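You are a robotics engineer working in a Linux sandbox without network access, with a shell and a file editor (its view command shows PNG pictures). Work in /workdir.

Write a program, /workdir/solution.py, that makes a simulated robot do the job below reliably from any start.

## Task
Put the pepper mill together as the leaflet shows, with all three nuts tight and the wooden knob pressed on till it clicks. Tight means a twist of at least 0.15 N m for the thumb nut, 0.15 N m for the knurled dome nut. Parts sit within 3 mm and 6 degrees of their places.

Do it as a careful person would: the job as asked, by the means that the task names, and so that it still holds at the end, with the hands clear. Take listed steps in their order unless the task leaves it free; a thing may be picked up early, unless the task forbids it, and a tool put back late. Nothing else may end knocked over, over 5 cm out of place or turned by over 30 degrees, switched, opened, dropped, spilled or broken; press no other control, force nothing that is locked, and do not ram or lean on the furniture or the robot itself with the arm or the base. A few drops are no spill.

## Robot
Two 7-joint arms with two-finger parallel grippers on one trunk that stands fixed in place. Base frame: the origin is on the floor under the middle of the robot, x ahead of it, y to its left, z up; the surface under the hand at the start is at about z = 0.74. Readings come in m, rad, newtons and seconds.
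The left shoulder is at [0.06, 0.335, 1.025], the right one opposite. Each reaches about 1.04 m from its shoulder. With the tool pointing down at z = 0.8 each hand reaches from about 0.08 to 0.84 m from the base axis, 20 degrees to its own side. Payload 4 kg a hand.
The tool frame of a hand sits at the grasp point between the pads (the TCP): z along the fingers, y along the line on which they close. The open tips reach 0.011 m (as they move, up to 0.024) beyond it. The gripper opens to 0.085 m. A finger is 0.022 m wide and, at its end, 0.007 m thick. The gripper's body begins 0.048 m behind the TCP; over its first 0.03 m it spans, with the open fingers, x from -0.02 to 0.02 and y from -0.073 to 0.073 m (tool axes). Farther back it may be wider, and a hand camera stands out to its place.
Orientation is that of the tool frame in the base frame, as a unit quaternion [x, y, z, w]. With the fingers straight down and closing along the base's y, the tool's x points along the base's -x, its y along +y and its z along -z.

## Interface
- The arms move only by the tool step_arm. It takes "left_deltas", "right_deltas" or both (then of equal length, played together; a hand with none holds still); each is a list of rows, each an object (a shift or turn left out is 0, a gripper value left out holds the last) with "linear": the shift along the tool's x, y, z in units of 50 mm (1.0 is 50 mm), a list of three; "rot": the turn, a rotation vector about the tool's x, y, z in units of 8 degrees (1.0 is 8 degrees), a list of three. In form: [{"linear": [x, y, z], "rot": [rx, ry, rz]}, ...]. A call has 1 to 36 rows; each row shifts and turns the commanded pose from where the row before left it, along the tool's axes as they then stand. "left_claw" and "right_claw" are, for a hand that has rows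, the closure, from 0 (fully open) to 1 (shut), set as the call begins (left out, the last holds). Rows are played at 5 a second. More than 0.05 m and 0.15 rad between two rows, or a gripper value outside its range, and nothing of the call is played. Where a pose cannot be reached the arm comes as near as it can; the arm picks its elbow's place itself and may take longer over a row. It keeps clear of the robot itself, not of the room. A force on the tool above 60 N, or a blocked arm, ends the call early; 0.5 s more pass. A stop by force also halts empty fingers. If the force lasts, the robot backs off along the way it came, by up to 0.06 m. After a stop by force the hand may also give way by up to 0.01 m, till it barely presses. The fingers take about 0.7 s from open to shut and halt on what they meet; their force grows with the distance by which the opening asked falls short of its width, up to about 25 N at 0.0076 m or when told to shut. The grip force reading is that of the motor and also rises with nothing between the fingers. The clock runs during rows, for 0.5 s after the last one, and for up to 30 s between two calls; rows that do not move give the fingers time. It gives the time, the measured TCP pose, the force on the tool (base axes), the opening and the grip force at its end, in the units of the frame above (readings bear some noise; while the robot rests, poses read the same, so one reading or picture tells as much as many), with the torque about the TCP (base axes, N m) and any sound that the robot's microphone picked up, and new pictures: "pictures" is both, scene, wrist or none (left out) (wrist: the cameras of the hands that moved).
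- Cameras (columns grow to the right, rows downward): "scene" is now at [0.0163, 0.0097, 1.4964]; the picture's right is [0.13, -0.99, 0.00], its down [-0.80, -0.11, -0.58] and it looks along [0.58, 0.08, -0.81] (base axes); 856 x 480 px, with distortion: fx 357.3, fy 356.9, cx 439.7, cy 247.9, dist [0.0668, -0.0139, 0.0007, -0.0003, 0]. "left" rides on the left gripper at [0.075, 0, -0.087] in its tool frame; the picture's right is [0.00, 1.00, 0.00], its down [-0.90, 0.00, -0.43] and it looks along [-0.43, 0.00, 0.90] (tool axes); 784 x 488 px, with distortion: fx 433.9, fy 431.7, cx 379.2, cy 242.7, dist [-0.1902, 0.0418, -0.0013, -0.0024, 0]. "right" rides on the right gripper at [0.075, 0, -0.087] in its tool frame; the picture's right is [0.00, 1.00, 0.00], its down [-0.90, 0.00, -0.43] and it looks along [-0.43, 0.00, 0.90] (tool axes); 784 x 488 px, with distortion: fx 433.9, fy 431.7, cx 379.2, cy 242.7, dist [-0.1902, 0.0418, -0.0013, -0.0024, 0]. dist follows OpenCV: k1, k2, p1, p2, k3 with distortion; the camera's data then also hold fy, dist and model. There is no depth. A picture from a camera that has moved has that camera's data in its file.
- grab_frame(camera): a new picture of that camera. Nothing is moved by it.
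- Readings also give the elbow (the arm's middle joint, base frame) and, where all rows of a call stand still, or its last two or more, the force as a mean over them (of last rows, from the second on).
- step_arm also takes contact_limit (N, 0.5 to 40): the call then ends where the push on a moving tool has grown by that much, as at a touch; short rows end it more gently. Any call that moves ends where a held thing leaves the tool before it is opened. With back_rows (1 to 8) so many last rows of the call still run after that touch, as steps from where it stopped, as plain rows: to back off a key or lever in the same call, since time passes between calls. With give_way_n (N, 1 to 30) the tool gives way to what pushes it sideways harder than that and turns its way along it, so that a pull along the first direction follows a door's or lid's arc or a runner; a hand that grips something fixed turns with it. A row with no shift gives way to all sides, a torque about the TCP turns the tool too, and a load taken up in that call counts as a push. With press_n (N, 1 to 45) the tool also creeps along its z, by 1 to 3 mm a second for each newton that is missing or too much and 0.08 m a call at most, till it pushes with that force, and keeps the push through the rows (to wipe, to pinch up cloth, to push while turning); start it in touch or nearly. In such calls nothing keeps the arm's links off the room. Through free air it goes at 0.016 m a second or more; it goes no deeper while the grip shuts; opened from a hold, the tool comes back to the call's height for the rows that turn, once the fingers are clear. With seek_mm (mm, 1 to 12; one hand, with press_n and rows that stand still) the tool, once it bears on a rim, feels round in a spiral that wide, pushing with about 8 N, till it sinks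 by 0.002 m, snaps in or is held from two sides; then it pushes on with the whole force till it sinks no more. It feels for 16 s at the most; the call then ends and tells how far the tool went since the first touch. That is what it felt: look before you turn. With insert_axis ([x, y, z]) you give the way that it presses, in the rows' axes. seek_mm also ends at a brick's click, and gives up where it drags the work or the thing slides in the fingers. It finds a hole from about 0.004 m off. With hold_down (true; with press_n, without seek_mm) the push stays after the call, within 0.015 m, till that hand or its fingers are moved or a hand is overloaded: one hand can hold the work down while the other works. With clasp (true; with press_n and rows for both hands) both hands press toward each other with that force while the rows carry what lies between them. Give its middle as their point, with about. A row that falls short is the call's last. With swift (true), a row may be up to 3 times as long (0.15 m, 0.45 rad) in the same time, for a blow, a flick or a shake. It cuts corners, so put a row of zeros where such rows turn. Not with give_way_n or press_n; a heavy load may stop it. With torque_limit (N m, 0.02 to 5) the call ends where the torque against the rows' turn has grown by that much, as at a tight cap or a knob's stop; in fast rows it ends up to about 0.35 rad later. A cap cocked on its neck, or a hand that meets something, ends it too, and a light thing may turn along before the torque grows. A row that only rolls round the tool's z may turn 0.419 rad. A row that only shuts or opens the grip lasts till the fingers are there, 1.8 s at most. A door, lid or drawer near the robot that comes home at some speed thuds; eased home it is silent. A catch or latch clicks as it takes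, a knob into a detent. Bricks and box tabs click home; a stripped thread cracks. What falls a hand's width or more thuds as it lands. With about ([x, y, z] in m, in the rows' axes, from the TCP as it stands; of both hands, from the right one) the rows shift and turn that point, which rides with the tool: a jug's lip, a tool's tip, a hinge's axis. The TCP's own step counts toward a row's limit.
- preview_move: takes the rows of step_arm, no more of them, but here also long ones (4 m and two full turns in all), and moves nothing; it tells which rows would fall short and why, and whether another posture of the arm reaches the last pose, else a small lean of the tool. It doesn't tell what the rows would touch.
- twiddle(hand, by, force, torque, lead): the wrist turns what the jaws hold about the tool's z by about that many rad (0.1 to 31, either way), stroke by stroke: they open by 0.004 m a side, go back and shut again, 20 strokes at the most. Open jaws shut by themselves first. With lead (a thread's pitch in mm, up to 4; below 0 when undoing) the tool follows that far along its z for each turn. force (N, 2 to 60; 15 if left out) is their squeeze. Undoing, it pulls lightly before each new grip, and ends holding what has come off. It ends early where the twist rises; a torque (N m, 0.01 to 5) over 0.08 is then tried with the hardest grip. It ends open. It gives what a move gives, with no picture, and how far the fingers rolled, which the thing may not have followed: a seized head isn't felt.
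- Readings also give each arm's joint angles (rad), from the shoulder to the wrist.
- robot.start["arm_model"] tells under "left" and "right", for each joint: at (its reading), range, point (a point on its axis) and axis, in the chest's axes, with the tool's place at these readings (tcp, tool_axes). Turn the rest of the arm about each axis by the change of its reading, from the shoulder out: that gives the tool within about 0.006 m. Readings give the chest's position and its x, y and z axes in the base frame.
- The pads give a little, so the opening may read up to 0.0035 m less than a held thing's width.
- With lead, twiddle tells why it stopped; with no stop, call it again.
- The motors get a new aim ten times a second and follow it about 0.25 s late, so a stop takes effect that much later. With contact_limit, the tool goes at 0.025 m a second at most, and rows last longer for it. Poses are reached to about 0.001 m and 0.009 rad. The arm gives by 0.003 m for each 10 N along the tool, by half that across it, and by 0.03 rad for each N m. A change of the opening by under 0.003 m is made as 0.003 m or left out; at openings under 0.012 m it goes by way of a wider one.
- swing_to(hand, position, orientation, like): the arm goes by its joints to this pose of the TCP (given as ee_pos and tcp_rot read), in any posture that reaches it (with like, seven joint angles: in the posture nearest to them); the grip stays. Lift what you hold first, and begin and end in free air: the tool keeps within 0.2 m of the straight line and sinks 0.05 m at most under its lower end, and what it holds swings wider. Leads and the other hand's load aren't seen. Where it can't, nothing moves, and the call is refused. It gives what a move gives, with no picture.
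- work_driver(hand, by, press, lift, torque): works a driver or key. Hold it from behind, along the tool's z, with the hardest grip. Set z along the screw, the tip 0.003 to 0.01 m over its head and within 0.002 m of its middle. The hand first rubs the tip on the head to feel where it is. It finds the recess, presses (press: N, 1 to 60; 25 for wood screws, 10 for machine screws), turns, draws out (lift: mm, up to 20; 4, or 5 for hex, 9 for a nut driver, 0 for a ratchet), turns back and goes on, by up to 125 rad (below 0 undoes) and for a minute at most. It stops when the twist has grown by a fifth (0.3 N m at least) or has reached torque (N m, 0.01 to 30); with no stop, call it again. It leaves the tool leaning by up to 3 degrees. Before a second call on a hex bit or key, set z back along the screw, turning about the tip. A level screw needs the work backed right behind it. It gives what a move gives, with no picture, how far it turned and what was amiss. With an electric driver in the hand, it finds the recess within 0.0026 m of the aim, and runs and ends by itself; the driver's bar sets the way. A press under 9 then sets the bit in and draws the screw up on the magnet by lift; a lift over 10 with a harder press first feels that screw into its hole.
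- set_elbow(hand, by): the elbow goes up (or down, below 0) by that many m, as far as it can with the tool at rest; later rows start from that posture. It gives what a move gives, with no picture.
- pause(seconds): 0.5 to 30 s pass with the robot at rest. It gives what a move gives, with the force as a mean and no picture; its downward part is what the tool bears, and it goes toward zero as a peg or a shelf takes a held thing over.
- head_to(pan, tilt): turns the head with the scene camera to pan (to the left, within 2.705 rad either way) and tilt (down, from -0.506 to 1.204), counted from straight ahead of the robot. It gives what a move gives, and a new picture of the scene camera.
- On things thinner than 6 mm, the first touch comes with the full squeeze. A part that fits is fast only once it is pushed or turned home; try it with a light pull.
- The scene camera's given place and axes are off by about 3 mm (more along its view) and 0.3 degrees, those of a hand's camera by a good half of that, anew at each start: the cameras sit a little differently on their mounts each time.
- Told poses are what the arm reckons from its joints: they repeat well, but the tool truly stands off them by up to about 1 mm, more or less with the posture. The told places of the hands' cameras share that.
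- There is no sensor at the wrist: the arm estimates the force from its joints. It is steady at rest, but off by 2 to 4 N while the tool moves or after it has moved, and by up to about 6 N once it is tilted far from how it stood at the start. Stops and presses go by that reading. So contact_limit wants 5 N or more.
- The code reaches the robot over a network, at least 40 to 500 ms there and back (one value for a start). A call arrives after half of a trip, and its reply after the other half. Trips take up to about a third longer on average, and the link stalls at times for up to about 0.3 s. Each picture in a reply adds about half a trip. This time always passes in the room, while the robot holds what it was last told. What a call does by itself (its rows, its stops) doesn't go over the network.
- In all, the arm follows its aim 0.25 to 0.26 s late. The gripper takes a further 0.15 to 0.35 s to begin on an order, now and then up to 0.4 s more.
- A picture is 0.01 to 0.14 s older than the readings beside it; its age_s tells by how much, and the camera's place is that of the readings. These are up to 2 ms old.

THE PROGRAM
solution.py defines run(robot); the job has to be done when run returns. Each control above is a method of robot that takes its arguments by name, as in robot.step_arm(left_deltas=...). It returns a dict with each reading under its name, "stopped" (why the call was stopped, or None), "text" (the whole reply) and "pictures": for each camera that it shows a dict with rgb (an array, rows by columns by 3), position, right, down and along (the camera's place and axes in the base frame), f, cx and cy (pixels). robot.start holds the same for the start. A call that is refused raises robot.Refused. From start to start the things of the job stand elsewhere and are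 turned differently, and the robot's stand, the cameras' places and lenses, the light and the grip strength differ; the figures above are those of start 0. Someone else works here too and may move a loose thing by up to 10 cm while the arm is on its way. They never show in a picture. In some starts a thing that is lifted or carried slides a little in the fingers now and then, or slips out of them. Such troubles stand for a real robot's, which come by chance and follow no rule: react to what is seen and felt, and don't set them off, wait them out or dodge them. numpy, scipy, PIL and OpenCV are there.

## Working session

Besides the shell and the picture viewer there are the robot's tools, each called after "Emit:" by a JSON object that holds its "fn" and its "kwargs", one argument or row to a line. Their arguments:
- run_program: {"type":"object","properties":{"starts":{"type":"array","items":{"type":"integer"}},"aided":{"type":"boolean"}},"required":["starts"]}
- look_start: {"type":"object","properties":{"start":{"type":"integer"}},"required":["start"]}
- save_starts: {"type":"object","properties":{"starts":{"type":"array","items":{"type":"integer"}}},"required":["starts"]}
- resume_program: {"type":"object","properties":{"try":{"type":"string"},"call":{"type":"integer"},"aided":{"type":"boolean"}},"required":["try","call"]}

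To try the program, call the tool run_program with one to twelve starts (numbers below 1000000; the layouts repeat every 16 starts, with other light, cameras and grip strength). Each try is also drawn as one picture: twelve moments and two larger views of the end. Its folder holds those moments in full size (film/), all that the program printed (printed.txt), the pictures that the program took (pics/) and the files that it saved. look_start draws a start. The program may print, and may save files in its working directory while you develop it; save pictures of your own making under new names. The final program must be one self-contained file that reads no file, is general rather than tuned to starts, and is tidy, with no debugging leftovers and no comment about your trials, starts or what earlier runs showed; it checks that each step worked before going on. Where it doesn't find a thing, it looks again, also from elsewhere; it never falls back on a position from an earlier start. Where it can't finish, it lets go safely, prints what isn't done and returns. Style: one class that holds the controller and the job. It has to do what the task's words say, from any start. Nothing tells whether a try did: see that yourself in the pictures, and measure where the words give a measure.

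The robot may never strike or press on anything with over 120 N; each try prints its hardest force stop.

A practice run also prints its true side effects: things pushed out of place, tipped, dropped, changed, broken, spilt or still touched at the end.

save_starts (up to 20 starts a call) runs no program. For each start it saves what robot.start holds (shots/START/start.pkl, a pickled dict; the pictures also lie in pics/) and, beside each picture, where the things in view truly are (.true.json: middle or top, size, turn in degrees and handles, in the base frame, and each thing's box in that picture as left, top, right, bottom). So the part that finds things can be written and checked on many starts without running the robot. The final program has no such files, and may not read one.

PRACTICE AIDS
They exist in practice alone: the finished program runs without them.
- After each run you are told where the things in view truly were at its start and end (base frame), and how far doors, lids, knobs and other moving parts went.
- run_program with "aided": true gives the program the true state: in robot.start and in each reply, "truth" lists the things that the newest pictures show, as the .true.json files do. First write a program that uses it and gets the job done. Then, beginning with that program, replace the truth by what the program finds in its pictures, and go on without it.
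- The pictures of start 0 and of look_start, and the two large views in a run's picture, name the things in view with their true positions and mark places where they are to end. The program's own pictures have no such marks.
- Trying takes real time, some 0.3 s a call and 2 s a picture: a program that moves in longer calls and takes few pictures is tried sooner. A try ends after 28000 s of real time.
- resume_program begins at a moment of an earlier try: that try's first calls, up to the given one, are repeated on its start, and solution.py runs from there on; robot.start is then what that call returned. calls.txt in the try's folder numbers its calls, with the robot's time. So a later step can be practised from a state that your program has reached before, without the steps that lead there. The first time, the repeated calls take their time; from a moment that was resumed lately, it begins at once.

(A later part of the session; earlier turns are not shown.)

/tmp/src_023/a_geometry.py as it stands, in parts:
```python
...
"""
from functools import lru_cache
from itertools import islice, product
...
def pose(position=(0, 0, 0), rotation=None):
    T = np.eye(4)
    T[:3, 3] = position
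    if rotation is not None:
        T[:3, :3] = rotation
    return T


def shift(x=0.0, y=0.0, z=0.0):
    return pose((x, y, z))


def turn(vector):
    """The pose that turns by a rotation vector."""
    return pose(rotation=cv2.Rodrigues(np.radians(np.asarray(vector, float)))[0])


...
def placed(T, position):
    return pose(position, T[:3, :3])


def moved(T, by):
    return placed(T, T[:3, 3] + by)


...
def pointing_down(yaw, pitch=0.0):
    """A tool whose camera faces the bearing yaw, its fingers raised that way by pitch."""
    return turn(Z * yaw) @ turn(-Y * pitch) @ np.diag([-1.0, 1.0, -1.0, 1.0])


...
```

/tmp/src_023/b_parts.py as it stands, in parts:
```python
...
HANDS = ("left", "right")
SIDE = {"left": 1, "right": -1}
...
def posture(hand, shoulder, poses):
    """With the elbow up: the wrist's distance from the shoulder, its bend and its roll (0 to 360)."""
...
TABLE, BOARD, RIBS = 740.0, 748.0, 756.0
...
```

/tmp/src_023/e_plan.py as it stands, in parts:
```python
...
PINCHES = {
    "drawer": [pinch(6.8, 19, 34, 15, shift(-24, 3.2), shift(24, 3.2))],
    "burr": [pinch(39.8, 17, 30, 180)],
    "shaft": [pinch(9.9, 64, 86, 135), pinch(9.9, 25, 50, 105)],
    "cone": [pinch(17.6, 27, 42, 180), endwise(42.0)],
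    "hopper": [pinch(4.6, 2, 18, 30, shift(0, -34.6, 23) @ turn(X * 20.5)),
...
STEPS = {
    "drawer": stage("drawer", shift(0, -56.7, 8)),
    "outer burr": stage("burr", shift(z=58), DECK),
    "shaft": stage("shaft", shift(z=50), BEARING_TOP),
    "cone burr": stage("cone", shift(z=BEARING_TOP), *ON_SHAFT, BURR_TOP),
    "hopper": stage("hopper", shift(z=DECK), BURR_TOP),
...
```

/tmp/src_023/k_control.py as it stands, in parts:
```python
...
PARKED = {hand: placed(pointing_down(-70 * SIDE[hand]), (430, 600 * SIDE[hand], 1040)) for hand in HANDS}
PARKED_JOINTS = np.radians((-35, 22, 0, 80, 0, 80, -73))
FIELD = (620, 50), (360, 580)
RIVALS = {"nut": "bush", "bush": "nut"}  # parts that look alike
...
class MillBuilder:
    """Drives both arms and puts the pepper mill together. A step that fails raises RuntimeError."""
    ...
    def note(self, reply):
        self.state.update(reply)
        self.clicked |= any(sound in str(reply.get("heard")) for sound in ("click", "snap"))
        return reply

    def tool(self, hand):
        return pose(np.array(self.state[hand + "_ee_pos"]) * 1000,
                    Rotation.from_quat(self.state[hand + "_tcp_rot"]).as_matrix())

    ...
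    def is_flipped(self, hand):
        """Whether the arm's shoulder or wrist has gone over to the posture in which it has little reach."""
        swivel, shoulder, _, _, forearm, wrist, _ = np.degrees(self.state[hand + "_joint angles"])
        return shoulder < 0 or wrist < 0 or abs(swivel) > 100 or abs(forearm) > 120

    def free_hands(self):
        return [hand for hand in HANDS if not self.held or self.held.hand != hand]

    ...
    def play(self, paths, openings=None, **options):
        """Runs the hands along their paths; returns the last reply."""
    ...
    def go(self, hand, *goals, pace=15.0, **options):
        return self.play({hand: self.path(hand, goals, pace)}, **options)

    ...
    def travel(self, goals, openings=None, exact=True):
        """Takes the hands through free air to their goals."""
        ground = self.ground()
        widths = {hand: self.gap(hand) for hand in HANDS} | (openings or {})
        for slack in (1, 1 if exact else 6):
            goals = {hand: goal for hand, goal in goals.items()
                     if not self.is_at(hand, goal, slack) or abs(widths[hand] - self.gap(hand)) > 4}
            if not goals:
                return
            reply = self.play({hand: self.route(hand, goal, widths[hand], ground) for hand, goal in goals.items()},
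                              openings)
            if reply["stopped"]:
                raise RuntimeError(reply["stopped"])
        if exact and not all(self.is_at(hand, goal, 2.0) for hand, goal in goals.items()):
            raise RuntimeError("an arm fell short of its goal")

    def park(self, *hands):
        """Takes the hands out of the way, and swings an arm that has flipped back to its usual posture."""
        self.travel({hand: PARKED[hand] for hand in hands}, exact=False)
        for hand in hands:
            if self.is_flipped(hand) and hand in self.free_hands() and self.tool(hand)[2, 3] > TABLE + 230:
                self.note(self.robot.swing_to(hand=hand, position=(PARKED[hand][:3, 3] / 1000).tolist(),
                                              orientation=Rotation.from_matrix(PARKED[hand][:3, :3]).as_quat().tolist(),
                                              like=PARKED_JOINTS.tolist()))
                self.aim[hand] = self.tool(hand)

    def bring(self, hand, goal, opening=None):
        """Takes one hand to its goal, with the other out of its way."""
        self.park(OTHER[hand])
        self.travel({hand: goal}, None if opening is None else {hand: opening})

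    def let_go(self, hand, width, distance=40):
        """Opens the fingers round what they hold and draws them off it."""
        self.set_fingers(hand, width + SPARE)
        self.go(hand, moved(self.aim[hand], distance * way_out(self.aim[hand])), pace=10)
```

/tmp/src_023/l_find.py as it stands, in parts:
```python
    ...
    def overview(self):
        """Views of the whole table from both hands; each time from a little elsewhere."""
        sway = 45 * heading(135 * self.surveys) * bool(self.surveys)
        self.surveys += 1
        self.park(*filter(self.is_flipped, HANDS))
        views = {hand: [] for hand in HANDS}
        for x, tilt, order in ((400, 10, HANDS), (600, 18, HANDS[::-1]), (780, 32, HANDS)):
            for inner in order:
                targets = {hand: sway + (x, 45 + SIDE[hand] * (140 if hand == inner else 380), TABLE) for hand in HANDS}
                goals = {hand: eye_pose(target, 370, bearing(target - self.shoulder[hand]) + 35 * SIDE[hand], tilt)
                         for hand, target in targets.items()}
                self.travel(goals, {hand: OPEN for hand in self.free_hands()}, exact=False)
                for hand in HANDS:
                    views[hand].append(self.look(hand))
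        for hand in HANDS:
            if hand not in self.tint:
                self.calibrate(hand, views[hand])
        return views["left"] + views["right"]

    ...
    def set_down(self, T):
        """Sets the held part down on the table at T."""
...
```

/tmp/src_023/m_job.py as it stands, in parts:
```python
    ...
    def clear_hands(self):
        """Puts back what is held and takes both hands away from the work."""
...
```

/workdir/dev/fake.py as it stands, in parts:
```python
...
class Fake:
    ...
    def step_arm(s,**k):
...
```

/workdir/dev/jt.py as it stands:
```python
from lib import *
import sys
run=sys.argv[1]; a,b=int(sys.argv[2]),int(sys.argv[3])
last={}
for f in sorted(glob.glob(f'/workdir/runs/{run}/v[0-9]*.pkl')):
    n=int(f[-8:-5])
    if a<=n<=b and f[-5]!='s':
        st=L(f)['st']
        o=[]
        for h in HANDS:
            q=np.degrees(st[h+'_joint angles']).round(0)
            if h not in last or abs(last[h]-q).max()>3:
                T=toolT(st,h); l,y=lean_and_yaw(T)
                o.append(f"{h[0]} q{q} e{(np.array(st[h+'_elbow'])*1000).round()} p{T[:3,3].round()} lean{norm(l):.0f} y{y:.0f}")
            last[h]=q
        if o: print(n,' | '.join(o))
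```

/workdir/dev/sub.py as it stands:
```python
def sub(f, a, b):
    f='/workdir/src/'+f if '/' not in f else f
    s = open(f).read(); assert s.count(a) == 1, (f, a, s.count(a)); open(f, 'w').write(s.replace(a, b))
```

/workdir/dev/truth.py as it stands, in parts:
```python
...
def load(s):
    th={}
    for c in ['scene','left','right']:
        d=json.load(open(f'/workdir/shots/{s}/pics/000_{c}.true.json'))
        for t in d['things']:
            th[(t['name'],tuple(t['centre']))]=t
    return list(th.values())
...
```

```bash
cd /workdir; cat > solution.py <<'E'
import numpy as np
from scipy.spatial.transform import Rotation
def show(tag,o):
    print(tag,o.get('stopped'),*[f"{h[0]} q{np.degrees(o[h+'_joint angles']).round(0).tolist()} e{o[h+'_elbow']} p{o[h+'_ee_pos']} r{o[h+'_tcp_rot']} g{o[h+'_finger_gap']}" for h in ('right',)],flush=True)
def rows(o,d,n):
    R=Rotation.from_quat(o['right_tcp_rot']).as_matrix()
    return [{'linear':(R.T@np.array(d)/n/50).tolist()} for _ in range(n)]
def run(robot):
    o=robot.start; show('start',o); print(o['text']); print(o['left_ee_pos'])
    print('PREVIEW',robot.preview_move(right_deltas=rows(o,(0,0,100),3)+rows(o,(0,100,0),3))['text'][:900])
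    for by in (0.3,0.3):
        try:
            o=robot.set_elbow(hand='right',by=by); show('elbow',o); print([l for l in o['text'].split('\n') if not l.startswith(('left','right','chest','head'))])
        except Exception as e: print('elbow',type(e),e)
    print('PREVIEW',robot.preview_move(right_deltas=rows(o,(0,0,100),3)+rows(o,(0,100,0),3))['text'][:900])
    o=robot.step_arm(right_deltas=rows(o,(0,-60,100),4)); show('up',o)
    try:
        o=robot.swing_to(hand='right',position=o['right_ee_pos'],orientation=o['right_tcp_rot'],like=np.radians((-35,22,0,80,0,80,0)).tolist()); show('swing',o)
    except Exception as e: print('swing',type(e),type(e).__mro__,e)
E
```

```text
(no output)
```

Emit:
{"fn": "resume_program", "kwargs": {
  "try": "023_start78",
  "call": 327
}}

```text
start 78: the program ran to its end; ended at 891 s after 6 calls; force stops 0; side effects: mill nut is still touched; picture: runs/024_start78/film.png
truly, at the start (base frame, m): pepper mill case middle [0.518, 0.111, 0.807], turned -81.0 degrees; mill drawer middle [0.568, 0.533, 0.764], turned -2.0 degrees; square outer burr middle [0.575, 0.292, 0.763], turned -160.0 degrees; mill shaft middle [0.68, 0.31, 0.803], turned -90.0 degrees; cone burr middle [0.413, 0.321, 0.761], turned -158.0 degrees; copper hopper middle [0.767, 0.451, 0.76], turned 88.0 degrees; mill bridge middle [0.674, -0.205, 0.76], turned -87.0 degrees; brass bush middle [0.559, -0.081, 0.75], turned -7.0 degrees; steel collar middle [0.562, -0.213, 0.752], turned -87.0 degrees; mill crank middle [0.622, -0.202, 0.769], turned -87.0 degrees; thumb nut middle [0.644, 0.183, 0.747], turned -29.0 degrees; thumb nut middle [0.529, -0.326, 0.755], turned 146.0 degrees; knurled dome nut middle [0.497, -0.039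, 0.749], turned -17.0 degrees; wooden crank knob middle [0.47, -0.252, 0.765], turned -116.0 degrees; ribbed white board middle [0.582, -0.212, 0.75], turned -87.0 degrees; large white board middle [0.595, 0.4, 0.759], turned -90.0 degrees
truly, at the end (base frame, m): pepper mill case middle [0.518, 0.112, 0.807], turned -81.0 degrees; mill drawer middle [0.5, 0.11, 0.765], turned -81.0 degrees; square outer burr middle [0.513, 0.112, 0.813], turned 9.0 degrees; mill shaft middle [0.513, 0.111, 0.845], turned -81.0 degrees; cone burr middle [0.513, 0.111, 0.825], turned 16.0 degrees; copper hopper middle [0.513, 0.112, 0.835], turned -114.0 degrees; mill bridge middle [0.514, 0.112, 0.859], turned -81.0 degrees; brass bush middle [0.559, -0.081, 0.75], turned -7.0 degrees; steel collar middle [0.562, -0.213, 0.752], turned -87.0 degrees; mill crank middle [0.622, -0.202, 0.769], turned -87.0 degrees; thumb nut middle [0.505, 0.161, 0.87], turned -29.0 degrees; thumb nut middle [0.52, -0.087, 0.945], turned -103.0 degrees; knurled dome nut middle [0.497, -0.039, 0.749], turned -17.0 degrees; wooden crank knob middle [0.47, -0.252, 0.765], turned -116.0 degrees; ribbed white board middle [0.582, -0.212, 0.75], turned -87.0 degrees; white cake box right front ear middle [0.311, 0.749, 0.741], turned to -0.0 degrees (shut 90.0, open 0.0)
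truly, parts that move: white cake box right back ear turns from 90 (shut) to 0 (open) degrees: 0 at the start, 0 to 0 on the way, 0 at the end; white cake box right lid wing turns from 90 (shut) to 0 (open) degrees: 0 at the start, 0 to 0 on the way, 0 at the end; white cake box right side turns from 90 (shut) to 0 (open) degrees: -0 at the start, -0 to -0 on the way, -0 at the end; white cake box right front ear turns from 90 (shut) to 0 (open) degrees: -0 at the start, -0 to -0 on the way, -0 at the end
start None r q[67.0, 85.0, 112.0, 79.0, 93.0, -113.0, -175.0] e[0.24, 0.0491, 1.0591] p[0.5228, -0.0259, 0.8661] r[0.997, -0.079, -0.002, 0.011] g0.025
time: 886.2
left_ee_pos: [0.3506, 0.5774, 1.0418]
left_tcp_rot: [0.497, 0.868, 0.002, -0.001]
left_force: [-0.2, 1.0, -0.4]
left_moment: [-0.1, -0.03, -0.24]
left_finger_gap: 0.0394
left_gripper_force: 0.1
left_joint angles: [-0.421, 0.187, 0.349, 1.674, -0.065, 1.29, -1.321]
left_elbow: [0.131, 0.3679, 1.4381]
right_ee_pos: [0.5228, -0.0259, 0.8661]
right_tcp_rot: [0.997, -0.079, -0.002, 0.011]
right_force: [0.5, 0.1, 1.1]
right_moment: [0.07, -0.06, -0.14]
right_finger_gap: 0.025
right_gripper_force: 36.5
right_joint angles: [1.161, 1.475, 1.96, 1.372, 1.616, -1.97, -3.056]
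right_elbow: [0.24, 0.0491, 1.0591]
right hand out of reach, approached as far as the arm can: row 3 (row 3: joint 7 at its end (1 is at the shoulder); short by 0.018 m and 0.14 rad)
right joints allow a turn about the tool's z of: [0.0, -6.109]
chest position: [0.0003, 0.0, 1.0249]
chest axes: [[1.0, 0.0, 0.0], [0.0, 1.0, 0.0], [0.0, 0.0, 1.0]]
head pan, tilt: [0.178, 0.883]
[0.3506, 0.5774, 1.0418]
PREVIEW right hand would fall short: row 2, 4, 5, 6 (row 2: joint 6, 7 at its end (1 is at the shoulder); short by 0.023 m and 0.0 rad; another posture of the arm reaches the last pose)
elbow None r q[67.0, 84.0, 111.0, 79.0, 94.0, -112.0, -175.0] e[0.2379, 0.049, 1.065] p[0.5227, -0.0255, 0.8665] r[0.997, -0.079, -0.002, 0.01] g0.025
['time: 887.6']
elbow None r q[67.0, 84.0, 111.0, 79.0, 94.0, -112.0, -175.0] e[0.2379, 0.049, 1.065] p[0.5227, -0.0257, 0.8662] r[0.997, -0.079, -0.002, 0.011] g0.025
['time: 888.7']
PREVIEW right hand would fall short: row 2, 4, 5, 6 (row 2: joint 6, 7 at its end (1 is at the shoulder); short by 0.023 m and 0.0 rad; another posture of the arm reaches the last pose)
up None r q[65.0, 65.0, 102.0, 77.0, 114.0, -106.0, -171.0] e[0.2339, 0.014, 1.194] p[0.522, -0.086, 0.9661] r[0.997, -0.079, -0.002, 0.01] g0.025
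swing <class '__main__.Refused'> (<class '__main__.Refused'>, <class 'Exception'>, <class 'BaseException'>, <class 'object'>) it found no way there; nothing moved
```

```bash
cd /workdir; cat > /tmp/t.py <<'E'
from lib import *
import os
Q=[]
for run in sorted(os.listdir('/workdir/runs')):
    if not run.startswith(('022','017')): continue
    for f in sorted(glob.glob(f'/workdir/runs/{run}/v[0-9]*.pkl')):
        if f[-5]=='s': continue
        a=pickle.load(open(f,'rb')); st=a['st']
        for h in HANDS:
            q=np.degrees(st[h+'_joint angles']); Q.append(q)
            if q[1]<0 or q[5]<0 or abs(q[0])>100 or abs(q[4])>120:
                if h[0]==f[-5]: print(run,f[-8:-4],h,q.round(),a['who'][:40])
Q=np.array(Q); print(len(Q)); print(np.percentile(Q,[0,0.5,5,50,95,99.5,100],axis=0).round())
st=pickle.load(open('/workdir/shots/14/start.pkl','rb')); print({k:np.round(v,3).tolist() for k,v in st['arm_model']['right'].items()})
E
dev/py /tmp/t.py | tail -60; grep -h swing_to runs/0*/log.txt | cut -c1-220
```

```text
017_start43 000r right [113. -35.  74.  91.  34.  98. 144.] start
017_start43 003r right [120. -38.  96. 101.  24.  84. 114.] overview<survey<assemble<persist<build
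017_start43 006r right [167. -45. 102.  87.  30.  90. 114.] overview<survey<assemble<persist<build
017_start43 009r right [175. -56. 104.  60.  47.  99. 115.] overview<survey<assemble<persist<build
017_start43 012r right [144. -52. 102.  74.  43.  94. 110.] overview<survey<assemble<persist<build
017_start43 015r right [163. -57. 111.  55.  58.  92. 112.] overview<survey<assemble<persist<build
017_start43 018r right [175. -65.  94.  49.  74. 101. 111.] overview<survey<assemble<persist<build
017_start43 052r right [ 125.  -27.  113.  129.  -14.   19. -112.] gauge<fit<assemble<persist<build
017_start43 055r right [ 125.  -27.  113.  129.  -14.   19. -112.] gauge<slide_in<fit<assemble<persist
017_start43 060r right [ 125.  -27.  113.  129.  -14.   19. -112.] gauge<slide_in<fit<assemble<persist
017_start43 065r right [ 125.  -27.  113.  129.  -14.   19. -112.] gauge<slide_in<fit<assemble<persist
017_start43 070r right [ 125.  -27.  113.  129.  -14.   19. -112.] gauge<slide_in<fit<assemble<persist
017_start43 075r right [ 125.  -27.  113.  129.  -14.   19. -112.] gauge<slide_in<fit<assemble<persist
017_start43 079r right [ 125.  -27.  113.  129.  -14.   19. -112.] gauge<fit<assemble<persist<build
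017_start49 069l left [168. -29.  95. 117.  56.  54. 110.] gauge<push_drawer<assemble<persist<build
017_start49 075l left [168. -29.  95. 117.  56.  54. 110.] gauge<push_drawer<assemble<persist<build
017_start49 078l left [173. -47. 126.  98.  47.  59.  75.] study<inspect<find<fetch<assemble<persis
017_start49 080l left [175. -48. 131.  90.  40.  63. -15.] study<inspect<find<fetch<assemble<persis
017_start49 092l left [165. -54. 131.  67.   2.  71. -90.] gauge<fit<assemble<persist<build
017_start49 095l left [165. -54. 131.  67.   2.  71. -90.] gauge<pass_ledge<lower<fit<assemble
017_start49 104l left [165. -54. 131.  67.   2.  71. -90.] gauge<fit<assemble<persist<build
017_start49 107l left [ 175.  -56.  140.   50.   30.   82. -105.] study<inspect<find<fetch<assemble<persis
017_start49 109l left [175. -64. 109.  53.  61.  92.  76.] study<inspect<find<fetch<assemble<persis
017_start49 111l left [ 175.  -60.  129.   53.   43.   82. -125.] take<fetch<assemble<persist<build
017_start49 114l left [ 174.  -64.  129.   57.   45.   75. -126.] take<fetch<assemble<persist<build
017_start49 135l left [ 166.  -66.  102.   56.   62.   92. -141.] study<inspect<find<fetch<assemble<persis
017_start49 137l left [175. -73.  87.  53.  80. 103.  71.] study<inspect<find<fetch<assemble<persis
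017_start49 139l left [ 171.  -70.  101.   54.   67.   93. -133.] take<fetch<assemble<persist<build
017_start49 142l left [ 170.  -74.  103.   57.   69.   88. -136.] take<fetch<assemble<persist<build
017_start49 163l left [ 167.  -64.  108.   55.   57.   90. -139.] study<inspect<find<fetch<assemble<persis
017_start49 165l left [175. -72.  90.  53.  78. 102.  72.] study<inspect<find<fetch<assemble<persis
017_start49 167l left [ 171.  -68.  107.   54.   62.   90. -132.] take<fetch<assemble<persist<build
017_start49 170l left [ 171.  -71.  109.   57.   64.   85. -134.] take<fetch<assemble<persist<build
017_start56 036r right [-23.  52. -59. 117. -54. -10. -73.] gauge<fit<assemble<persist<build
017_start56 039r right [-23.  52. -59. 117. -54. -10. -73.] gauge<slide_in<fit<assemble<persist
017_start56 044r right [-23.  52. -59. 117. -54. -10. -73.] gauge<slide_in<fit<assemble<persist
017_start56 049r right [-23.  52. -59. 117. -54. -10. -73.] gauge<slide_in<fit<assemble<persist
017_start56 054r right [-23.  52. -59. 117. -54. -10. -73.] gauge<slide_in<fit<assemble<persist
017_start56 059r right [-23.  52. -59. 117. -54. -10. -73.] gauge<slide_in<fit<assemble<persist
017_start56 063r right [-23.  52. -59. 117. -54. -10. -73.] gauge<fit<assemble<persist<build
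017_start56 068r right [-26.  53. -70. 129. -49. -31. -89.] gauge<push_drawer<assemble<persist<build
017_start56 074r right [-26.  53. -70. 129. -49. -31. -89.] gauge<push_drawer<assemble<persist<build
017_start58 082r right [  29.   27.    6.  135. -127.   34.  -23.] gauge<push_drawer<assemble<persist<build
017_start58 088r right [  29.   27.    6.  135. -127.   34.  -23.] gauge<push_drawer<assemble<persist<build
017_start58 094r right [  29.   27.    6.  135. -127.   34.  -23.] gauge<push_drawer<assemble<persist<build
017_start62 101r right [  13.   25.  -18.  126. -122.   19.  -29.] gauge<fit<assemble<persist<build
017_start62 104r right [  13.   25.  -18.  126. -122.   19.  -29.] gauge<pass_ledge<lower<fit<assemble
017_start62 113r right [  13.   25.  -18.  126. -122.   19.  -29.] gauge<fit<assemble<persist<build
022_start27 000r right [120. -35.  82.  91.  34.  94. 142.] start
022_start60 338r right [ -10.   -2.  -18.  129.  -47.   33. -102.] gauge<fit<assemble<persist<build
022_start60 341r right [ -10.   -2.  -18.  129.  -48.   33. -102.] gauge<pass_ledge<lower<fit<assemble
022_start60 350r right [ -10.   -2.  -18.  129.  -47.   33. -102.] gauge<fit<assemble<persist<build
8296
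[[ -78.  -74.  -93.    2. -127. -118. -175.]
 [ -70.  -27.  -76.   30. -106.   12. -157.]
 [ -26.    5.  -40.   45.  -77.   30. -122.]
 [  14.   41.   14.   82.  -19.   74.  -64.]
 [  58.   58.   61.  123.   27.   95.  140.]
 [ 125.   73.  114.  132.   62.  106.  155.]
 [ 175.   84.  148.  135.  175.  115.  169.]]
3 t=16.9 w=17 swing_to park<overview<survey<assemble<persist<build {'hand': 'right', 'position': [0.43, -0.6, 1.04], 'orientation': [-0.573576436351046, 0.8191520442889919, 0.0, 0.0], 'like': [-0.6108652381980153, 0.3839Traceback (most recent call last):
  File "/tmp/t.py", line 14, in <module>
    st=pickle.load(open('/workdir/shots/14/start.pkl','rb')); print({k:np.round(v,3).tolist() for k,v in st['arm_model']['right'].items()})
                                                                       ~~~~~~~~^^^^^
    return _wrapfunc(a, 'round', decimals=decimals, out=out)
    return _wrapit(obj, method, *args, **kwds)
    result = getattr(arr, method)(*args, **kwds)
numpy._core._exceptions._UFuncOutputCastingError: Cannot cast ufunc 'multiply' output from dtype('float64') to dtype('bool') with casting rule 'same_kind'
```

```bash
cd /workdir; cat > /tmp/e.py <<'E'
from sub import sub
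sub('k_control.py','''        """Takes the hands through free air to their goals."""
''','''        """Takes the hands through free air to their goals; an arm that has flipped is put right first."""
''')
sub('k_control.py','''            if not goals:
                return
            reply = self.play(''','''            if not goals:
                return
            for hand, goal in goals.items():
                if self.is_flipped(hand) and goal is not PARKED[hand]:
                    self.park(hand)
            reply = self.play(''')
sub('k_control.py','''        for hand in hands:
            if self.is_flipped(hand) and hand in self.free_hands() and self.tool(hand)[2, 3] > TABLE + 230:
                self.note(self.robot.swing_to(hand=hand, position=(PARKED[hand][:3, 3] / 1000).tolist(),
                                              orientation=Rotation.from_matrix(PARKED[hand][:3, :3]).as_quat().tolist(),
                                              like=PARKED_JOINTS.tolist()))
                self.aim[hand] = self.tool(hand)
''','''        for hand, (offset, yaw) in product(hands, SWINGS):
            if self.is_flipped(hand) and self.tool(hand)[2, 3] > TABLE + 230:
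                T = moved(PARKED[hand], np.multiply(offset, (1, SIDE[hand], 1))) @ turn(Z * yaw * SIDE[hand])
                with suppress(self.robot.Refused):
                    self.note(self.robot.swing_to(hand=hand, position=(T[:3, 3] / 1000).tolist(),
                                                  orientation=Rotation.from_matrix(T[:3, :3]).as_quat().tolist(),
                                                  like=(PARKED_JOINTS - np.radians(yaw) * np.eye(7)[6]).tolist()))
                    self.aim[hand] = self.tool(hand)
''')
sub('k_control.py','''FIELD = (620''','''SWINGS = list(product(((0, 0, 0), (0, -200, 120), (150, 0, 150), (-150, 100, 100)), (0, 70, -70)))  # off PARKED
FIELD = (620''')
sub('a_geometry.py','from functools import','from contextlib import suppress\nfrom functools import')
sub('l_find.py','''        self.park(*filter(self.is_flipped, HANDS))
''','')
E
dev/py /tmp/e.py; cat > /tmp/probe.py <<'E'

import pickle as _p
class _Spy:
    def __init__(s,r,extra): s._r=r; s.Refused=r.Refused; s.start={**extra,**r.start}
    def __getattr__(s,name):
        def call(**k):
            try: o=getattr(s._r,name)(**k)
            except Exception as e: print(name,k,'REFUSED',e,flush=True); raise
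            print(name,{a:len(b) if a.endswith('deltas') else b for a,b in k.items() if a in('left_deltas','right_deltas','position')},o['time'],o.get('stopped'),np.degrees(o['right_joint angles']).round(),o['right_ee_pos'],o['right_finger_gap'],[l[:110] for l in o['text'].split('\n') if 'reach' in l],flush=True)
            return o
        return call
def _make(robot):
    d=MillBuilder(_Spy(robot,{'arm_model':_ARM}))
    d.case=pose((513,111.5,740))@turn(Z*-81); d.fitted={n:STEPS[n].seat for n in list(STEPS)[:7]}
    d.held=SimpleNamespace(hand='right',part=SimpleNamespace(kind='nut',T=pose((529,-326,748))),pinch=PINCHES['nut'][0],T=shift(z=31)@turn(X*180),spin=np.eye(4),setbacks=0)
    return d
def run(robot):
    d=_make(robot)
    d.bring('right',placed(pointing_down(100),(520,62,930)))
    d.set_down(pose((529,-326,748)))
    d.clear_hands()
E
mk(){ cat src/[a-y]_*.py | grep -v '#D$' > solution.py; python3 -c "
import pickle; st=pickle.load(open('/workdir/shots/14/start.pkl','rb')); print('_ARM=',{h:{'point':[list(map(float,p)) for p in st['arm_model'][h]['point']]} for h in ('left','right')})" >> solution.py; cat /tmp/probe.py >> solution.py; }; mk; tail -22 solution.py | head -3 | cut -c1-200; python3 -c "import ast;ast.parse(open('solution.py').read())"; sed -n 1,30p src/l_find.py | head -12
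```

```text
_ARM= {'left': {'point': [[0.06, 0.33, -0.1284], [0.0577, 0.3349, 0.0], [0.1277, 0.3743, 0.1946], [0.1982, 0.4022, 0.3909], [0.3786, 0.3135, 0.3352], [0.4712, 0.2711, 0.306], [0.4709, 0.271, 0.1385]]}

import pickle as _p
    # ------------------------------------------------------------ finding the parts

    def overview(self):
        """Views of the whole table from both hands; each time from a little elsewhere."""
        sway = 45 * heading(135 * self.surveys) * bool(self.surveys)
        self.surveys += 1
        views = {hand: [] for hand in HANDS}
        for x, tilt, order in ((400, 10, HANDS), (600, 18, HANDS[::-1]), (780, 32, HANDS)):
            for inner in order:
                targets = {hand: sway + (x, 45 + SIDE[hand] * (140 if hand == inner else 380), TABLE) for hand in HANDS}
                goals = {hand: eye_pose(target, 370, bearing(target - self.shoulder[hand]) + 35 * SIDE[hand], tilt)
                         for hand, target in targets.items()}
```

Emit:
{"fn": "resume_program", "kwargs": {
  "try": "023_start78",
  "call": 327
}}

```text
start 78: the program crashed; ended at 901 s after 7 calls; force stops 0; side effects: mill nut is still touched; picture: runs/025_start78/film.png
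truly, at the start (base frame, m): pepper mill case middle [0.518, 0.111, 0.807], turned -81.0 degrees; mill drawer middle [0.568, 0.533, 0.764], turned -2.0 degrees; square outer burr middle [0.575, 0.292, 0.763], turned -160.0 degrees; mill shaft middle [0.68, 0.31, 0.803], turned -90.0 degrees; cone burr middle [0.413, 0.321, 0.761], turned -158.0 degrees; copper hopper middle [0.767, 0.451, 0.76], turned 88.0 degrees; mill bridge middle [0.674, -0.205, 0.76], turned -87.0 degrees; brass bush middle [0.559, -0.081, 0.75], turned -7.0 degrees; steel collar middle [0.562, -0.213, 0.752], turned -87.0 degrees; mill crank middle [0.622, -0.202, 0.769], turned -87.0 degrees; thumb nut middle [0.644, 0.183, 0.747], turned -29.0 degrees; thumb nut middle [0.529, -0.326, 0.755], turned 146.0 degrees; knurled dome nut middle [0.497, -0.039, 0.749], turned -17.0 degrees; wooden crank knob middle [0.47, -0.252, 0.765], turned -116.0 degrees; ribbed white board middle [0.582, -0.212, 0.75], turned -87.0 degrees; large white board middle [0.595, 0.4, 0.759], turned -90.0 degrees
truly, at the end (base frame, m): pepper mill case middle [0.518, 0.112, 0.807], turned -81.0 degrees; mill drawer middle [0.5, 0.11, 0.765], turned -81.0 degrees; square outer burr middle [0.513, 0.112, 0.813], turned 9.0 degrees; mill shaft middle [0.513, 0.111, 0.845], turned -81.0 degrees; cone burr middle [0.513, 0.111, 0.825], turned 16.0 degrees; copper hopper middle [0.513, 0.112, 0.835], turned -114.0 degrees; mill bridge middle [0.514, 0.112, 0.859], turned -81.0 degrees; brass bush middle [0.559, -0.081, 0.75], turned -7.0 degrees; steel collar middle [0.562, -0.213, 0.752], turned -87.0 degrees; mill crank middle [0.622, -0.202, 0.769], turned -87.0 degrees; thumb nut middle [0.505, 0.161, 0.87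], turned -29.0 degrees; thumb nut middle [0.439, -0.481, 0.845], turned 175.0 degrees; knurled dome nut middle [0.497, -0.039, 0.749], turned -17.0 degrees; wooden crank knob middle [0.47, -0.252, 0.765], turned -116.0 degrees; folded orange t-shirt middle [0.555, -0.475, 0.771], turned -89.0 degrees; ribbed white board middle [0.582, -0.212, 0.75], turned -87.0 degrees
truly, parts that move: white cake box right front ear turns from 90 (shut) to 0 (open) degrees: -0 at the start, -0 to -0 on the way, -0 at the end; white cake box right side turns from 90 (shut) to 0 (open) degrees: -0 at the start, -0 to -0 on the way, -0 at the end; white cake box right back ear turns from 90 (shut) to 0 (open) degrees: 0 at the start, 0 to 0 on the way, 0 at the end
step_arm {'left_deltas': 7} 888.4 None [  67.   85.  112.   79.   93. -113. -175.] [0.5228, -0.0258, 0.8662] 0.025 []
step_arm {'right_deltas': 31} 893.5 None [  21.   88.  120.  110.  103. -117. -175.] [0.446, -0.4762, 0.8661] 0.025 ['right hand out of reach, approached as far as the arm can: row 21 (row 21: joint 6, 7 at its end (1 is at the ']
step_arm {'right_deltas': 17} 894.9 None [  20.   87.  120.  110.  103. -117. -175.] [0.4442, -0.4844, 0.8659] 0.025 ['right hand out of reach, approached as far as the arm can: row 3 (row 3: joint 6, 7 at its end (1 is at the sh']
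step_arm {'right_deltas': 27} 896.3 None [  21.   87.  120.  110.  104. -117. -176.] [0.4438, -0.4755, 0.8663] 0.025 ['right hand out of reach, approached as far as the arm can: row 3 (row 3: joint 6, 7 at its end (1 is at the sh']
step_arm {'right_deltas': 17} 897.8 None [  20.   88.  120.  110.  103. -118. -176.] [0.442, -0.4834, 0.8663] 0.025 ['right hand out of reach, approached as far as the arm can: row 3 (row 3: joint 6, 7 at its end (1 is at the sh']
step_arm {'right_deltas': 17} 899.2 None [  19.   87.  120.  110.  103. -117. -175.] [0.4402, -0.4915, 0.8663] 0.025 ['right hand out of reach, approached as far as the arm can: row 3 (row 3: joint 6, 7 at its end (1 is at the sh']
step_arm {'right_deltas': 26} 900.6 None [  20.   87.  120.  111.  104. -117. -175.] [0.4391, -0.4828, 0.8666] 0.025 ['right hand out of reach, approached as far as the arm can: row 3 (row 3: joint 6, 7 at its end (1 is at the sh']
Traceback (most recent call last):
  File "solution.py", line 2346, in run
    d.bring('right',placed(pointing_down(100),(520,62,930)))
    ~~~~~~~^^^^^^^^^^^^^^^^^^^^^^^^^^^^^^^^^^^^^^^^^^^^^^^^^
  File "solution.py", line 1522, in bring
    self.travel({hand: goal}, None if opening is None else {hand: opening})
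    ~~~~~~~~~~~^^^^^^^^^^^^^^^^^^^^^^^^^^^^^^^^^^^^^^^^^^^^^^^^^^^^^^^^^^^^
  File "solution.py", line 1505, in travel
    raise RuntimeError("an arm fell short of its goal")
RuntimeError: an arm fell short of its goal
```

```bash
cd /workdir; cat > /tmp/e.py <<'E'
from sub import sub
s=open('/workdir/src/k_control.py').read()
a=s.index('    def park(self, *hands):'); b=s.index('    def bring(self')
s=s[:a]+'''    def park(self, *hands):
        """Takes the hands out of the way, in their arms' usual posture."""
        self.travel({hand: PARKED[hand] for hand in hands}, exact=False)
        for hand in filter(self.is_flipped, hands):
            self.unflip(hand)

    def unflip(self, hand):
        """Lifts the hand, with its wrist rolled off its stop, and swings the arm back by any way that is found."""
        for x, y in ((0, 0), (0, 60), (60, 0), (-60, -60)):
            T, roll = self.aim[hand], np.degrees(self.state[hand + "_joint angles"][6]) / 2
            if T[2, 3] < TABLE + 270:
                self.go(hand, moved(T, (x, y * SIDE[hand], TABLE + 300 - T[2, 3])) @ turn(Z * roll), pace=30)
        for offset, yaw in SWINGS:
            if self.is_flipped(hand) and self.tool(hand)[2, 3] > TABLE + 230:
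                T = moved(PARKED[hand], np.multiply(offset, (1, SIDE[hand], 1))) @ turn(Z * yaw * SIDE[hand])
                with suppress(self.robot.Refused):
                    self.note(self.robot.swing_to(hand=hand, position=(T[:3, 3] / 1000).tolist(),
                                                  orientation=Rotation.from_matrix(T[:3, :3]).as_quat().tolist(),
                                                  like=np.radians((*PARKED_JOINTS[:6], PARKED_JOINTS[6] - yaw)).tolist()))
                    self.aim[hand] = self.tool(hand)

'''+s[b:]
s=s.replace("PARKED_JOINTS = np.radians((-35, 22, 0, 80, 0, 80, -73))","PARKED_JOINTS = (-35, 22, 0, 80, 0, 80, -73)")
open('/workdir/src/k_control.py','w').write(s)
E
dev/py /tmp/e.py; cat > dev/mk.sh <<'E'
cd /workdir; cat src/[a-y]_*.py | grep -v '#D$' > solution.py; python3 -c "
import pickle; st=pickle.load(open('/workdir/shots/14/start.pkl','rb')); print('_ARM=',{h:{'point':[list(map(float,p)) for p in st['arm_model'][h]['point']]} for h in ('left','right')})" >> solution.py; cat /tmp/probe.py >> solution.py; python3 -c "import ast;ast.parse(open('solution.py').read())"
E
bash dev/mk.sh; dev/py jt.py 022_start48 30 110 | head
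```

```text
34 l q[ 42.  34.   1. 107.   0.  39.  40.] e[ 237.  177. 1375.] p[382.  43. 821.] lean0 y98 | r q[-19.  31. -24. 123. -65.  37. -45.] e[ 261. -404. 1387.] p[ 447. -114.  905.] lean46 y80
37 l q[ 42.  37.   0. 108.   0.  35.  40.] e[ 253.  164. 1360.] p[383.  43. 791.] lean0 y98
61 l q[35. 37. -0. 98.  1. 45. 46.] e[ 270.  190. 1361.] p[450.  54. 830.] lean0 y98
66 l q[ 54.  35.  24. 108. -21.  41. -25.] e[ 210.  137. 1367.] p[404.  71. 820.] lean0 y-172 | r q[ -10.   31.  -29.  132. -104.   25.  -22.] e[ 269. -374. 1387.] p[431. -61. 888.] lean46 y70
76 l q[ 24.  34.  29. 104. -21.  50.  -5.] e[ 278.  241. 1374.] p[489. 290. 850.] lean2 y-160 | r q[-24.  21.  19.  82.  -7.  78. -67.] e[ 200. -397. 1416.] p[ 430. -601. 1040.] lean0 y70
78 l q[ 11.  30.   3. 106.   1.  44.  70.] e[ 270.  294. 1388.] p[482. 274. 850.] lean3 y100
80 l q[  9.  30.   4. 108.  -3.  42.  66.] e[ 271.  303. 1388.] p[480. 286. 844.] lean0 y110
83 l q[  7.  37.   2. 110.  -3.  34.  67.] e[ 313.  304. 1360.] p[482. 286. 787.] lean1 y110
88 l q[ 52.  43.  49.  76. -33.  75. -99.] e[ 249.  105. 1327.] p[550.  92. 930.] lean0 y-82 | r q[   7.   27.  -20.  122. -106.   19.  -41.] e[ 246. -313. 1402.] p[494.  -6. 927.] lean46 y60
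91 l q[ 52.  48.  47.  82. -35.  65. -98.] e[ 262.   87. 1303.] p[550.  93. 861.] lean1 y-82
```

Emit:
{"fn": "resume_program", "kwargs": {
  "try": "023_start78",
  "call": 327
}}

```text
start 78: the program crashed; ended at 921 s after 33 calls; force stops 0; side effects: mill nut is still touched; picture: runs/026_start78/film.png
truly, at the start (base frame, m): pepper mill case middle [0.518, 0.111, 0.807], turned -81.0 degrees; mill drawer middle [0.568, 0.533, 0.764], turned -2.0 degrees; square outer burr middle [0.575, 0.292, 0.763], turned -160.0 degrees; mill shaft middle [0.68, 0.31, 0.803], turned -90.0 degrees; cone burr middle [0.413, 0.321, 0.761], turned -158.0 degrees; copper hopper middle [0.767, 0.451, 0.76], turned 88.0 degrees; mill bridge middle [0.674, -0.205, 0.76], turned -87.0 degrees; brass bush middle [0.559, -0.081, 0.75], turned -7.0 degrees; steel collar middle [0.562, -0.213, 0.752], turned -87.0 degrees; mill crank middle [0.622, -0.202, 0.769], turned -87.0 degrees; thumb nut middle [0.644, 0.183, 0.747], turned -29.0 degrees; thumb nut middle [0.529, -0.326, 0.755], turned 146.0 degrees; knurled dome nut middle [0.497, -0.039, 0.749], turned -17.0 degrees; wooden crank knob middle [0.47, -0.252, 0.765], turned -116.0 degrees; ribbed white board middle [0.582, -0.212, 0.75], turned -87.0 degrees; large white board middle [0.595, 0.4, 0.759], turned -90.0 degrees
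truly, at the end (base frame, m): pepper mill case middle [0.518, 0.112, 0.807], turned -81.0 degrees; mill drawer middle [0.5, 0.11, 0.765], turned -81.0 degrees; square outer burr middle [0.513, 0.112, 0.813], turned 9.0 degrees; mill shaft middle [0.513, 0.111, 0.845], turned -81.0 degrees; cone burr middle [0.513, 0.111, 0.825], turned 16.0 degrees; copper hopper middle [0.513, 0.112, 0.835], turned -114.0 degrees; mill bridge middle [0.514, 0.112, 0.859], turned -81.0 degrees; brass bush middle [0.559, -0.081, 0.75], turned -7.0 degrees; steel collar middle [0.562, -0.213, 0.752], turned -87.0 degrees; mill crank middle [0.622, -0.202, 0.769], turned -87.0 degrees; thumb nut middle [0.505, 0.161, 0.87], turned -29.0 degrees; thumb nut middle [0.484, -0.183, 0.908], turned -136.0 degrees; knurled dome nut middle [0.497, -0.039, 0.749], turned -17.0 degrees; wooden crank knob middle [0.47, -0.252, 0.765], turned -116.0 degrees; ribbed white board middle [0.582, -0.212, 0.75], turned -87.0 degrees; white cake box right side middle [0.418, 0.749, 0.741], turned to -0.0 degrees (shut 90.0, open 0.0)
truly, parts that move: white cake box right front ear turns from 90 (shut) to 0 (open) degrees: -0 at the start, -0 to -0 on the way, -0 at the end; white cake box right side turns from 90 (shut) to 0 (open) degrees: -0 at the start, -0 to -0 on the way, -0 at the end; white cake box right back ear turns from 90 (shut) to 0 (open) degrees: 0 at the start, 0 to 0 on the way, 0 at the end
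62634015954636, 0.0, 1.3962634015954636, -1.2740903539558606]} REFUSED it found no way there; nothing moved
swing_to {'hand': 'right', 'position': [0.58, -0.6, 1.19], 'orientation': [0.9396926207859084, -0.3420201433256688, 0.0, 0.0], 'like': [-0.6108652381980153, 0.3839724354387525, 0.0, 1.3962634015954636, 0.0, 1.3962634015954636, -2.4958208303518914]} REFUSED it found no way there; nothing moved
swing_to {'hand': 'right', 'position': [0.58, -0.6, 1.19], 'orientation': [0.0, 1.0, 0.0, 0.0], 'like': [-0.6108652381980153, 0.3839724354387525, 0.0, 1.3962634015954636, 0.0, 1.3962634015954636, -0.05235987755982989]} REFUSED it found no way there; nothing moved
swing_to {'hand': 'right', 'position': [0.28, -0.7, 1.14], 'orientation': [-0.573576436351046, 0.8191520442889919, 0.0, 0.0], 'like': [-0.6108652381980153, 0.3839724354387525, 0.0, 1.3962634015954636, 0.0, 1.3962634015954636, -1.2740903539558606]} REFUSED it found no way there; nothing moved
swing_to {'hand': 'right', 'position': [0.28, -0.7, 1.14], 'orientation': [0.9396926207859084, -0.3420201433256688, 0.0, 0.0], 'like': [-0.6108652381980153, 0.3839724354387525, 0.0, 1.3962634015954636, 0.0, 1.3962634015954636, -2.4958208303518914]} REFUSED it found no way there; nothing moved
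swing_to {'hand': 'right', 'position': [0.28, -0.7, 1.14], 'orientation': [0.0, 1.0, 0.0, 0.0], 'like': [-0.6108652381980153, 0.3839724354387525, 0.0, 1.3962634015954636, 0.0, 1.3962634015954636, -0.05235987755982989]} REFUSED it found no way there; nothing moved
step_arm {'right_deltas': 26} 920.7 None [  59.   79.  120.   98.  106. -118. -176.] [0.4852, -0.1843, 0.9293] 0.025 ['right hand out of reach, approached as far as the arm can: row 15 (row 15: joint 6, 7 at its end (1 is at the ']
Traceback (most recent call last):
  File "solution.py", line 2355, in run
    d.bring('right',placed(pointing_down(100),(520,62,930)))
    ~~~~~~~^^^^^^^^^^^^^^^^^^^^^^^^^^^^^^^^^^^^^^^^^^^^^^^^^
  File "solution.py", line 1531, in bring
    self.travel({hand: goal}, None if opening is None else {hand: opening})
    ~~~~~~~~~~~^^^^^^^^^^^^^^^^^^^^^^^^^^^^^^^^^^^^^^^^^^^^^^^^^^^^^^^^^^^^
  File "solution.py", line 1505, in travel
    raise RuntimeError("an arm fell short of its goal")
RuntimeError: an arm fell short of its goal
```

```bash
cd /workdir; cp /tmp/solution_023.py solution.py; ls; ls runs | tail -20; diff -r src /tmp/src_023; cat dev/mk.sh; cat /tmp/probe.py
```

```text
dev
pics
runs
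shots
solution.py
src
start0
022_start53
022_start54
022_start60
022_start61
022_start65
023_start16
023_start55
023_start59
023_start66
023_start68
023_start69
023_start72
023_start73
023_start74
023_start76
023_start78
023_start79
024_start78
025_start78
026_start78
diff -r src/a_geometry.py /tmp/src_023/a_geometry.py
5d4
< from contextlib import suppress
diff -r src/k_control.py /tmp/src_023/k_control.py
5,6c5
< PARKED_JOINTS = (-35, 22, 0, 80, 0, 80, -73)
< SWINGS = list(product(((0, 0, 0), (0, -200, 120), (150, 0, 150), (-150, 100, 100)), (0, 70, -70)))  # off PARKED
---
> PARKED_JOINTS = np.radians((-35, 22, 0, 80, 0, 80, -73))
210c209
<         """Takes the hands through free air to their goals; an arm that has flipped is put right first."""
---
>         """Takes the hands through free air to their goals."""
218,220d216
<             for hand, goal in goals.items():
<                 if self.is_flipped(hand) and goal is not PARKED[hand]:
<                     self.park(hand)
229c225
<         """Takes the hands out of the way, in their arms' usual posture."""
---
>         """Takes the hands out of the way, and swings an arm that has flipped back to its usual posture."""
231,247c227,232
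<         for hand in filter(self.is_flipped, hands):
<             self.unflip(hand)
< 
<     def unflip(self, hand):
<         """Lifts the hand, with its wrist rolled off its stop, and swings the arm back by any way that is found."""
<         for x, y in ((0, 0), (0, 60), (60, 0), (-60, -60)):
<             T, roll = self.aim[hand], np.degrees(self.state[hand + "_joint angles"][6]) / 2
<             if T[2, 3] < TABLE + 270:
<                 self.go(hand, moved(T, (x, y * SIDE[hand], TABLE + 300 - T[2, 3])) @ turn(Z * roll), pace=30)
<         for offset, yaw in SWINGS:
<             if self.is_flipped(hand) and self.tool(hand)[2, 3] > TABLE + 230:
<                 T = moved(PARKED[hand], np.multiply(offset, (1, SIDE[hand], 1))) @ turn(Z * yaw * SIDE[hand])
<                 with suppress(self.robot.Refused):
<                     self.note(self.robot.swing_to(hand=hand, position=(T[:3, 3] / 1000).tolist(),
<                                                   orientation=Rotation.from_matrix(T[:3, :3]).as_quat().tolist(),
<                                                   like=np.radians((*PARKED_JOINTS[:6], PARKED_JOINTS[6] - yaw)).tolist()))
<                     self.aim[hand] = self.tool(hand)
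---
>         for hand in hands:
>             if self.is_flipped(hand) and hand in self.free_hands() and self.tool(hand)[2, 3] > TABLE + 230:
>                 self.note(self.robot.swing_to(hand=hand, position=(PARKED[hand][:3, 3] / 1000).tolist(),
>                                               orientation=Rotation.from_matrix(PARKED[hand][:3, :3]).as_quat().tolist(),
>                                               like=PARKED_JOINTS.tolist()))
>                 self.aim[hand] = self.tool(hand)
diff -r src/l_find.py /tmp/src_023/l_find.py
6a7
>         self.park(*filter(self.is_flipped, HANDS))
cd /workdir; cat src/[a-y]_*.py | grep -v '#D$' > solution.py; python3 -c "
import pickle; st=pickle.load(open('/workdir/shots/14/start.pkl','rb')); print('_ARM=',{h:{'point':[list(map(float,p)) for p in st['arm_model'][h]['point']]} for h in ('left','right')})" >> solution.py; cat /tmp/probe.py >> solution.py; python3 -c "import ast;ast.parse(open('solution.py').read())"

import pickle as _p
class _Spy:
    def __init__(s,r,extra): s._r=r; s.Refused=r.Refused; s.start={**extra,**r.start}
    def __getattr__(s,name):
        def call(**k):
            try: o=getattr(s._r,name)(**k)
            except Exception as e: print(name,k,'REFUSED',e,flush=True); raise
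            print(name,{a:len(b) if a.endswith('deltas') else b for a,b in k.items() if a in('left_deltas','right_deltas','position')},o['time'],o.get('stopped'),np.degrees(o['right_joint angles']).round(),o['right_ee_pos'],o['right_finger_gap'],[l[:110] for l in o['text'].split('\n') if 'reach' in l],flush=True)
            return o
        return call
def _make(robot):
    d=MillBuilder(_Spy(robot,{'arm_model':_ARM}))
    d.case=pose((513,111.5,740))@turn(Z*-81); d.fitted={n:STEPS[n].seat for n in list(STEPS)[:7]}
    d.held=SimpleNamespace(hand='right',part=SimpleNamespace(kind='nut',T=pose((529,-326,748))),pinch=PINCHES['nut'][0],T=shift(z=31)@turn(X*180),spin=np.eye(4),setbacks=0)
    return d
def run(robot):
    d=_make(robot)
    d.bring('right',placed(pointing_down(100),(520,62,930)))
    d.set_down(pose((529,-326,748)))
    d.clear_hands()
```

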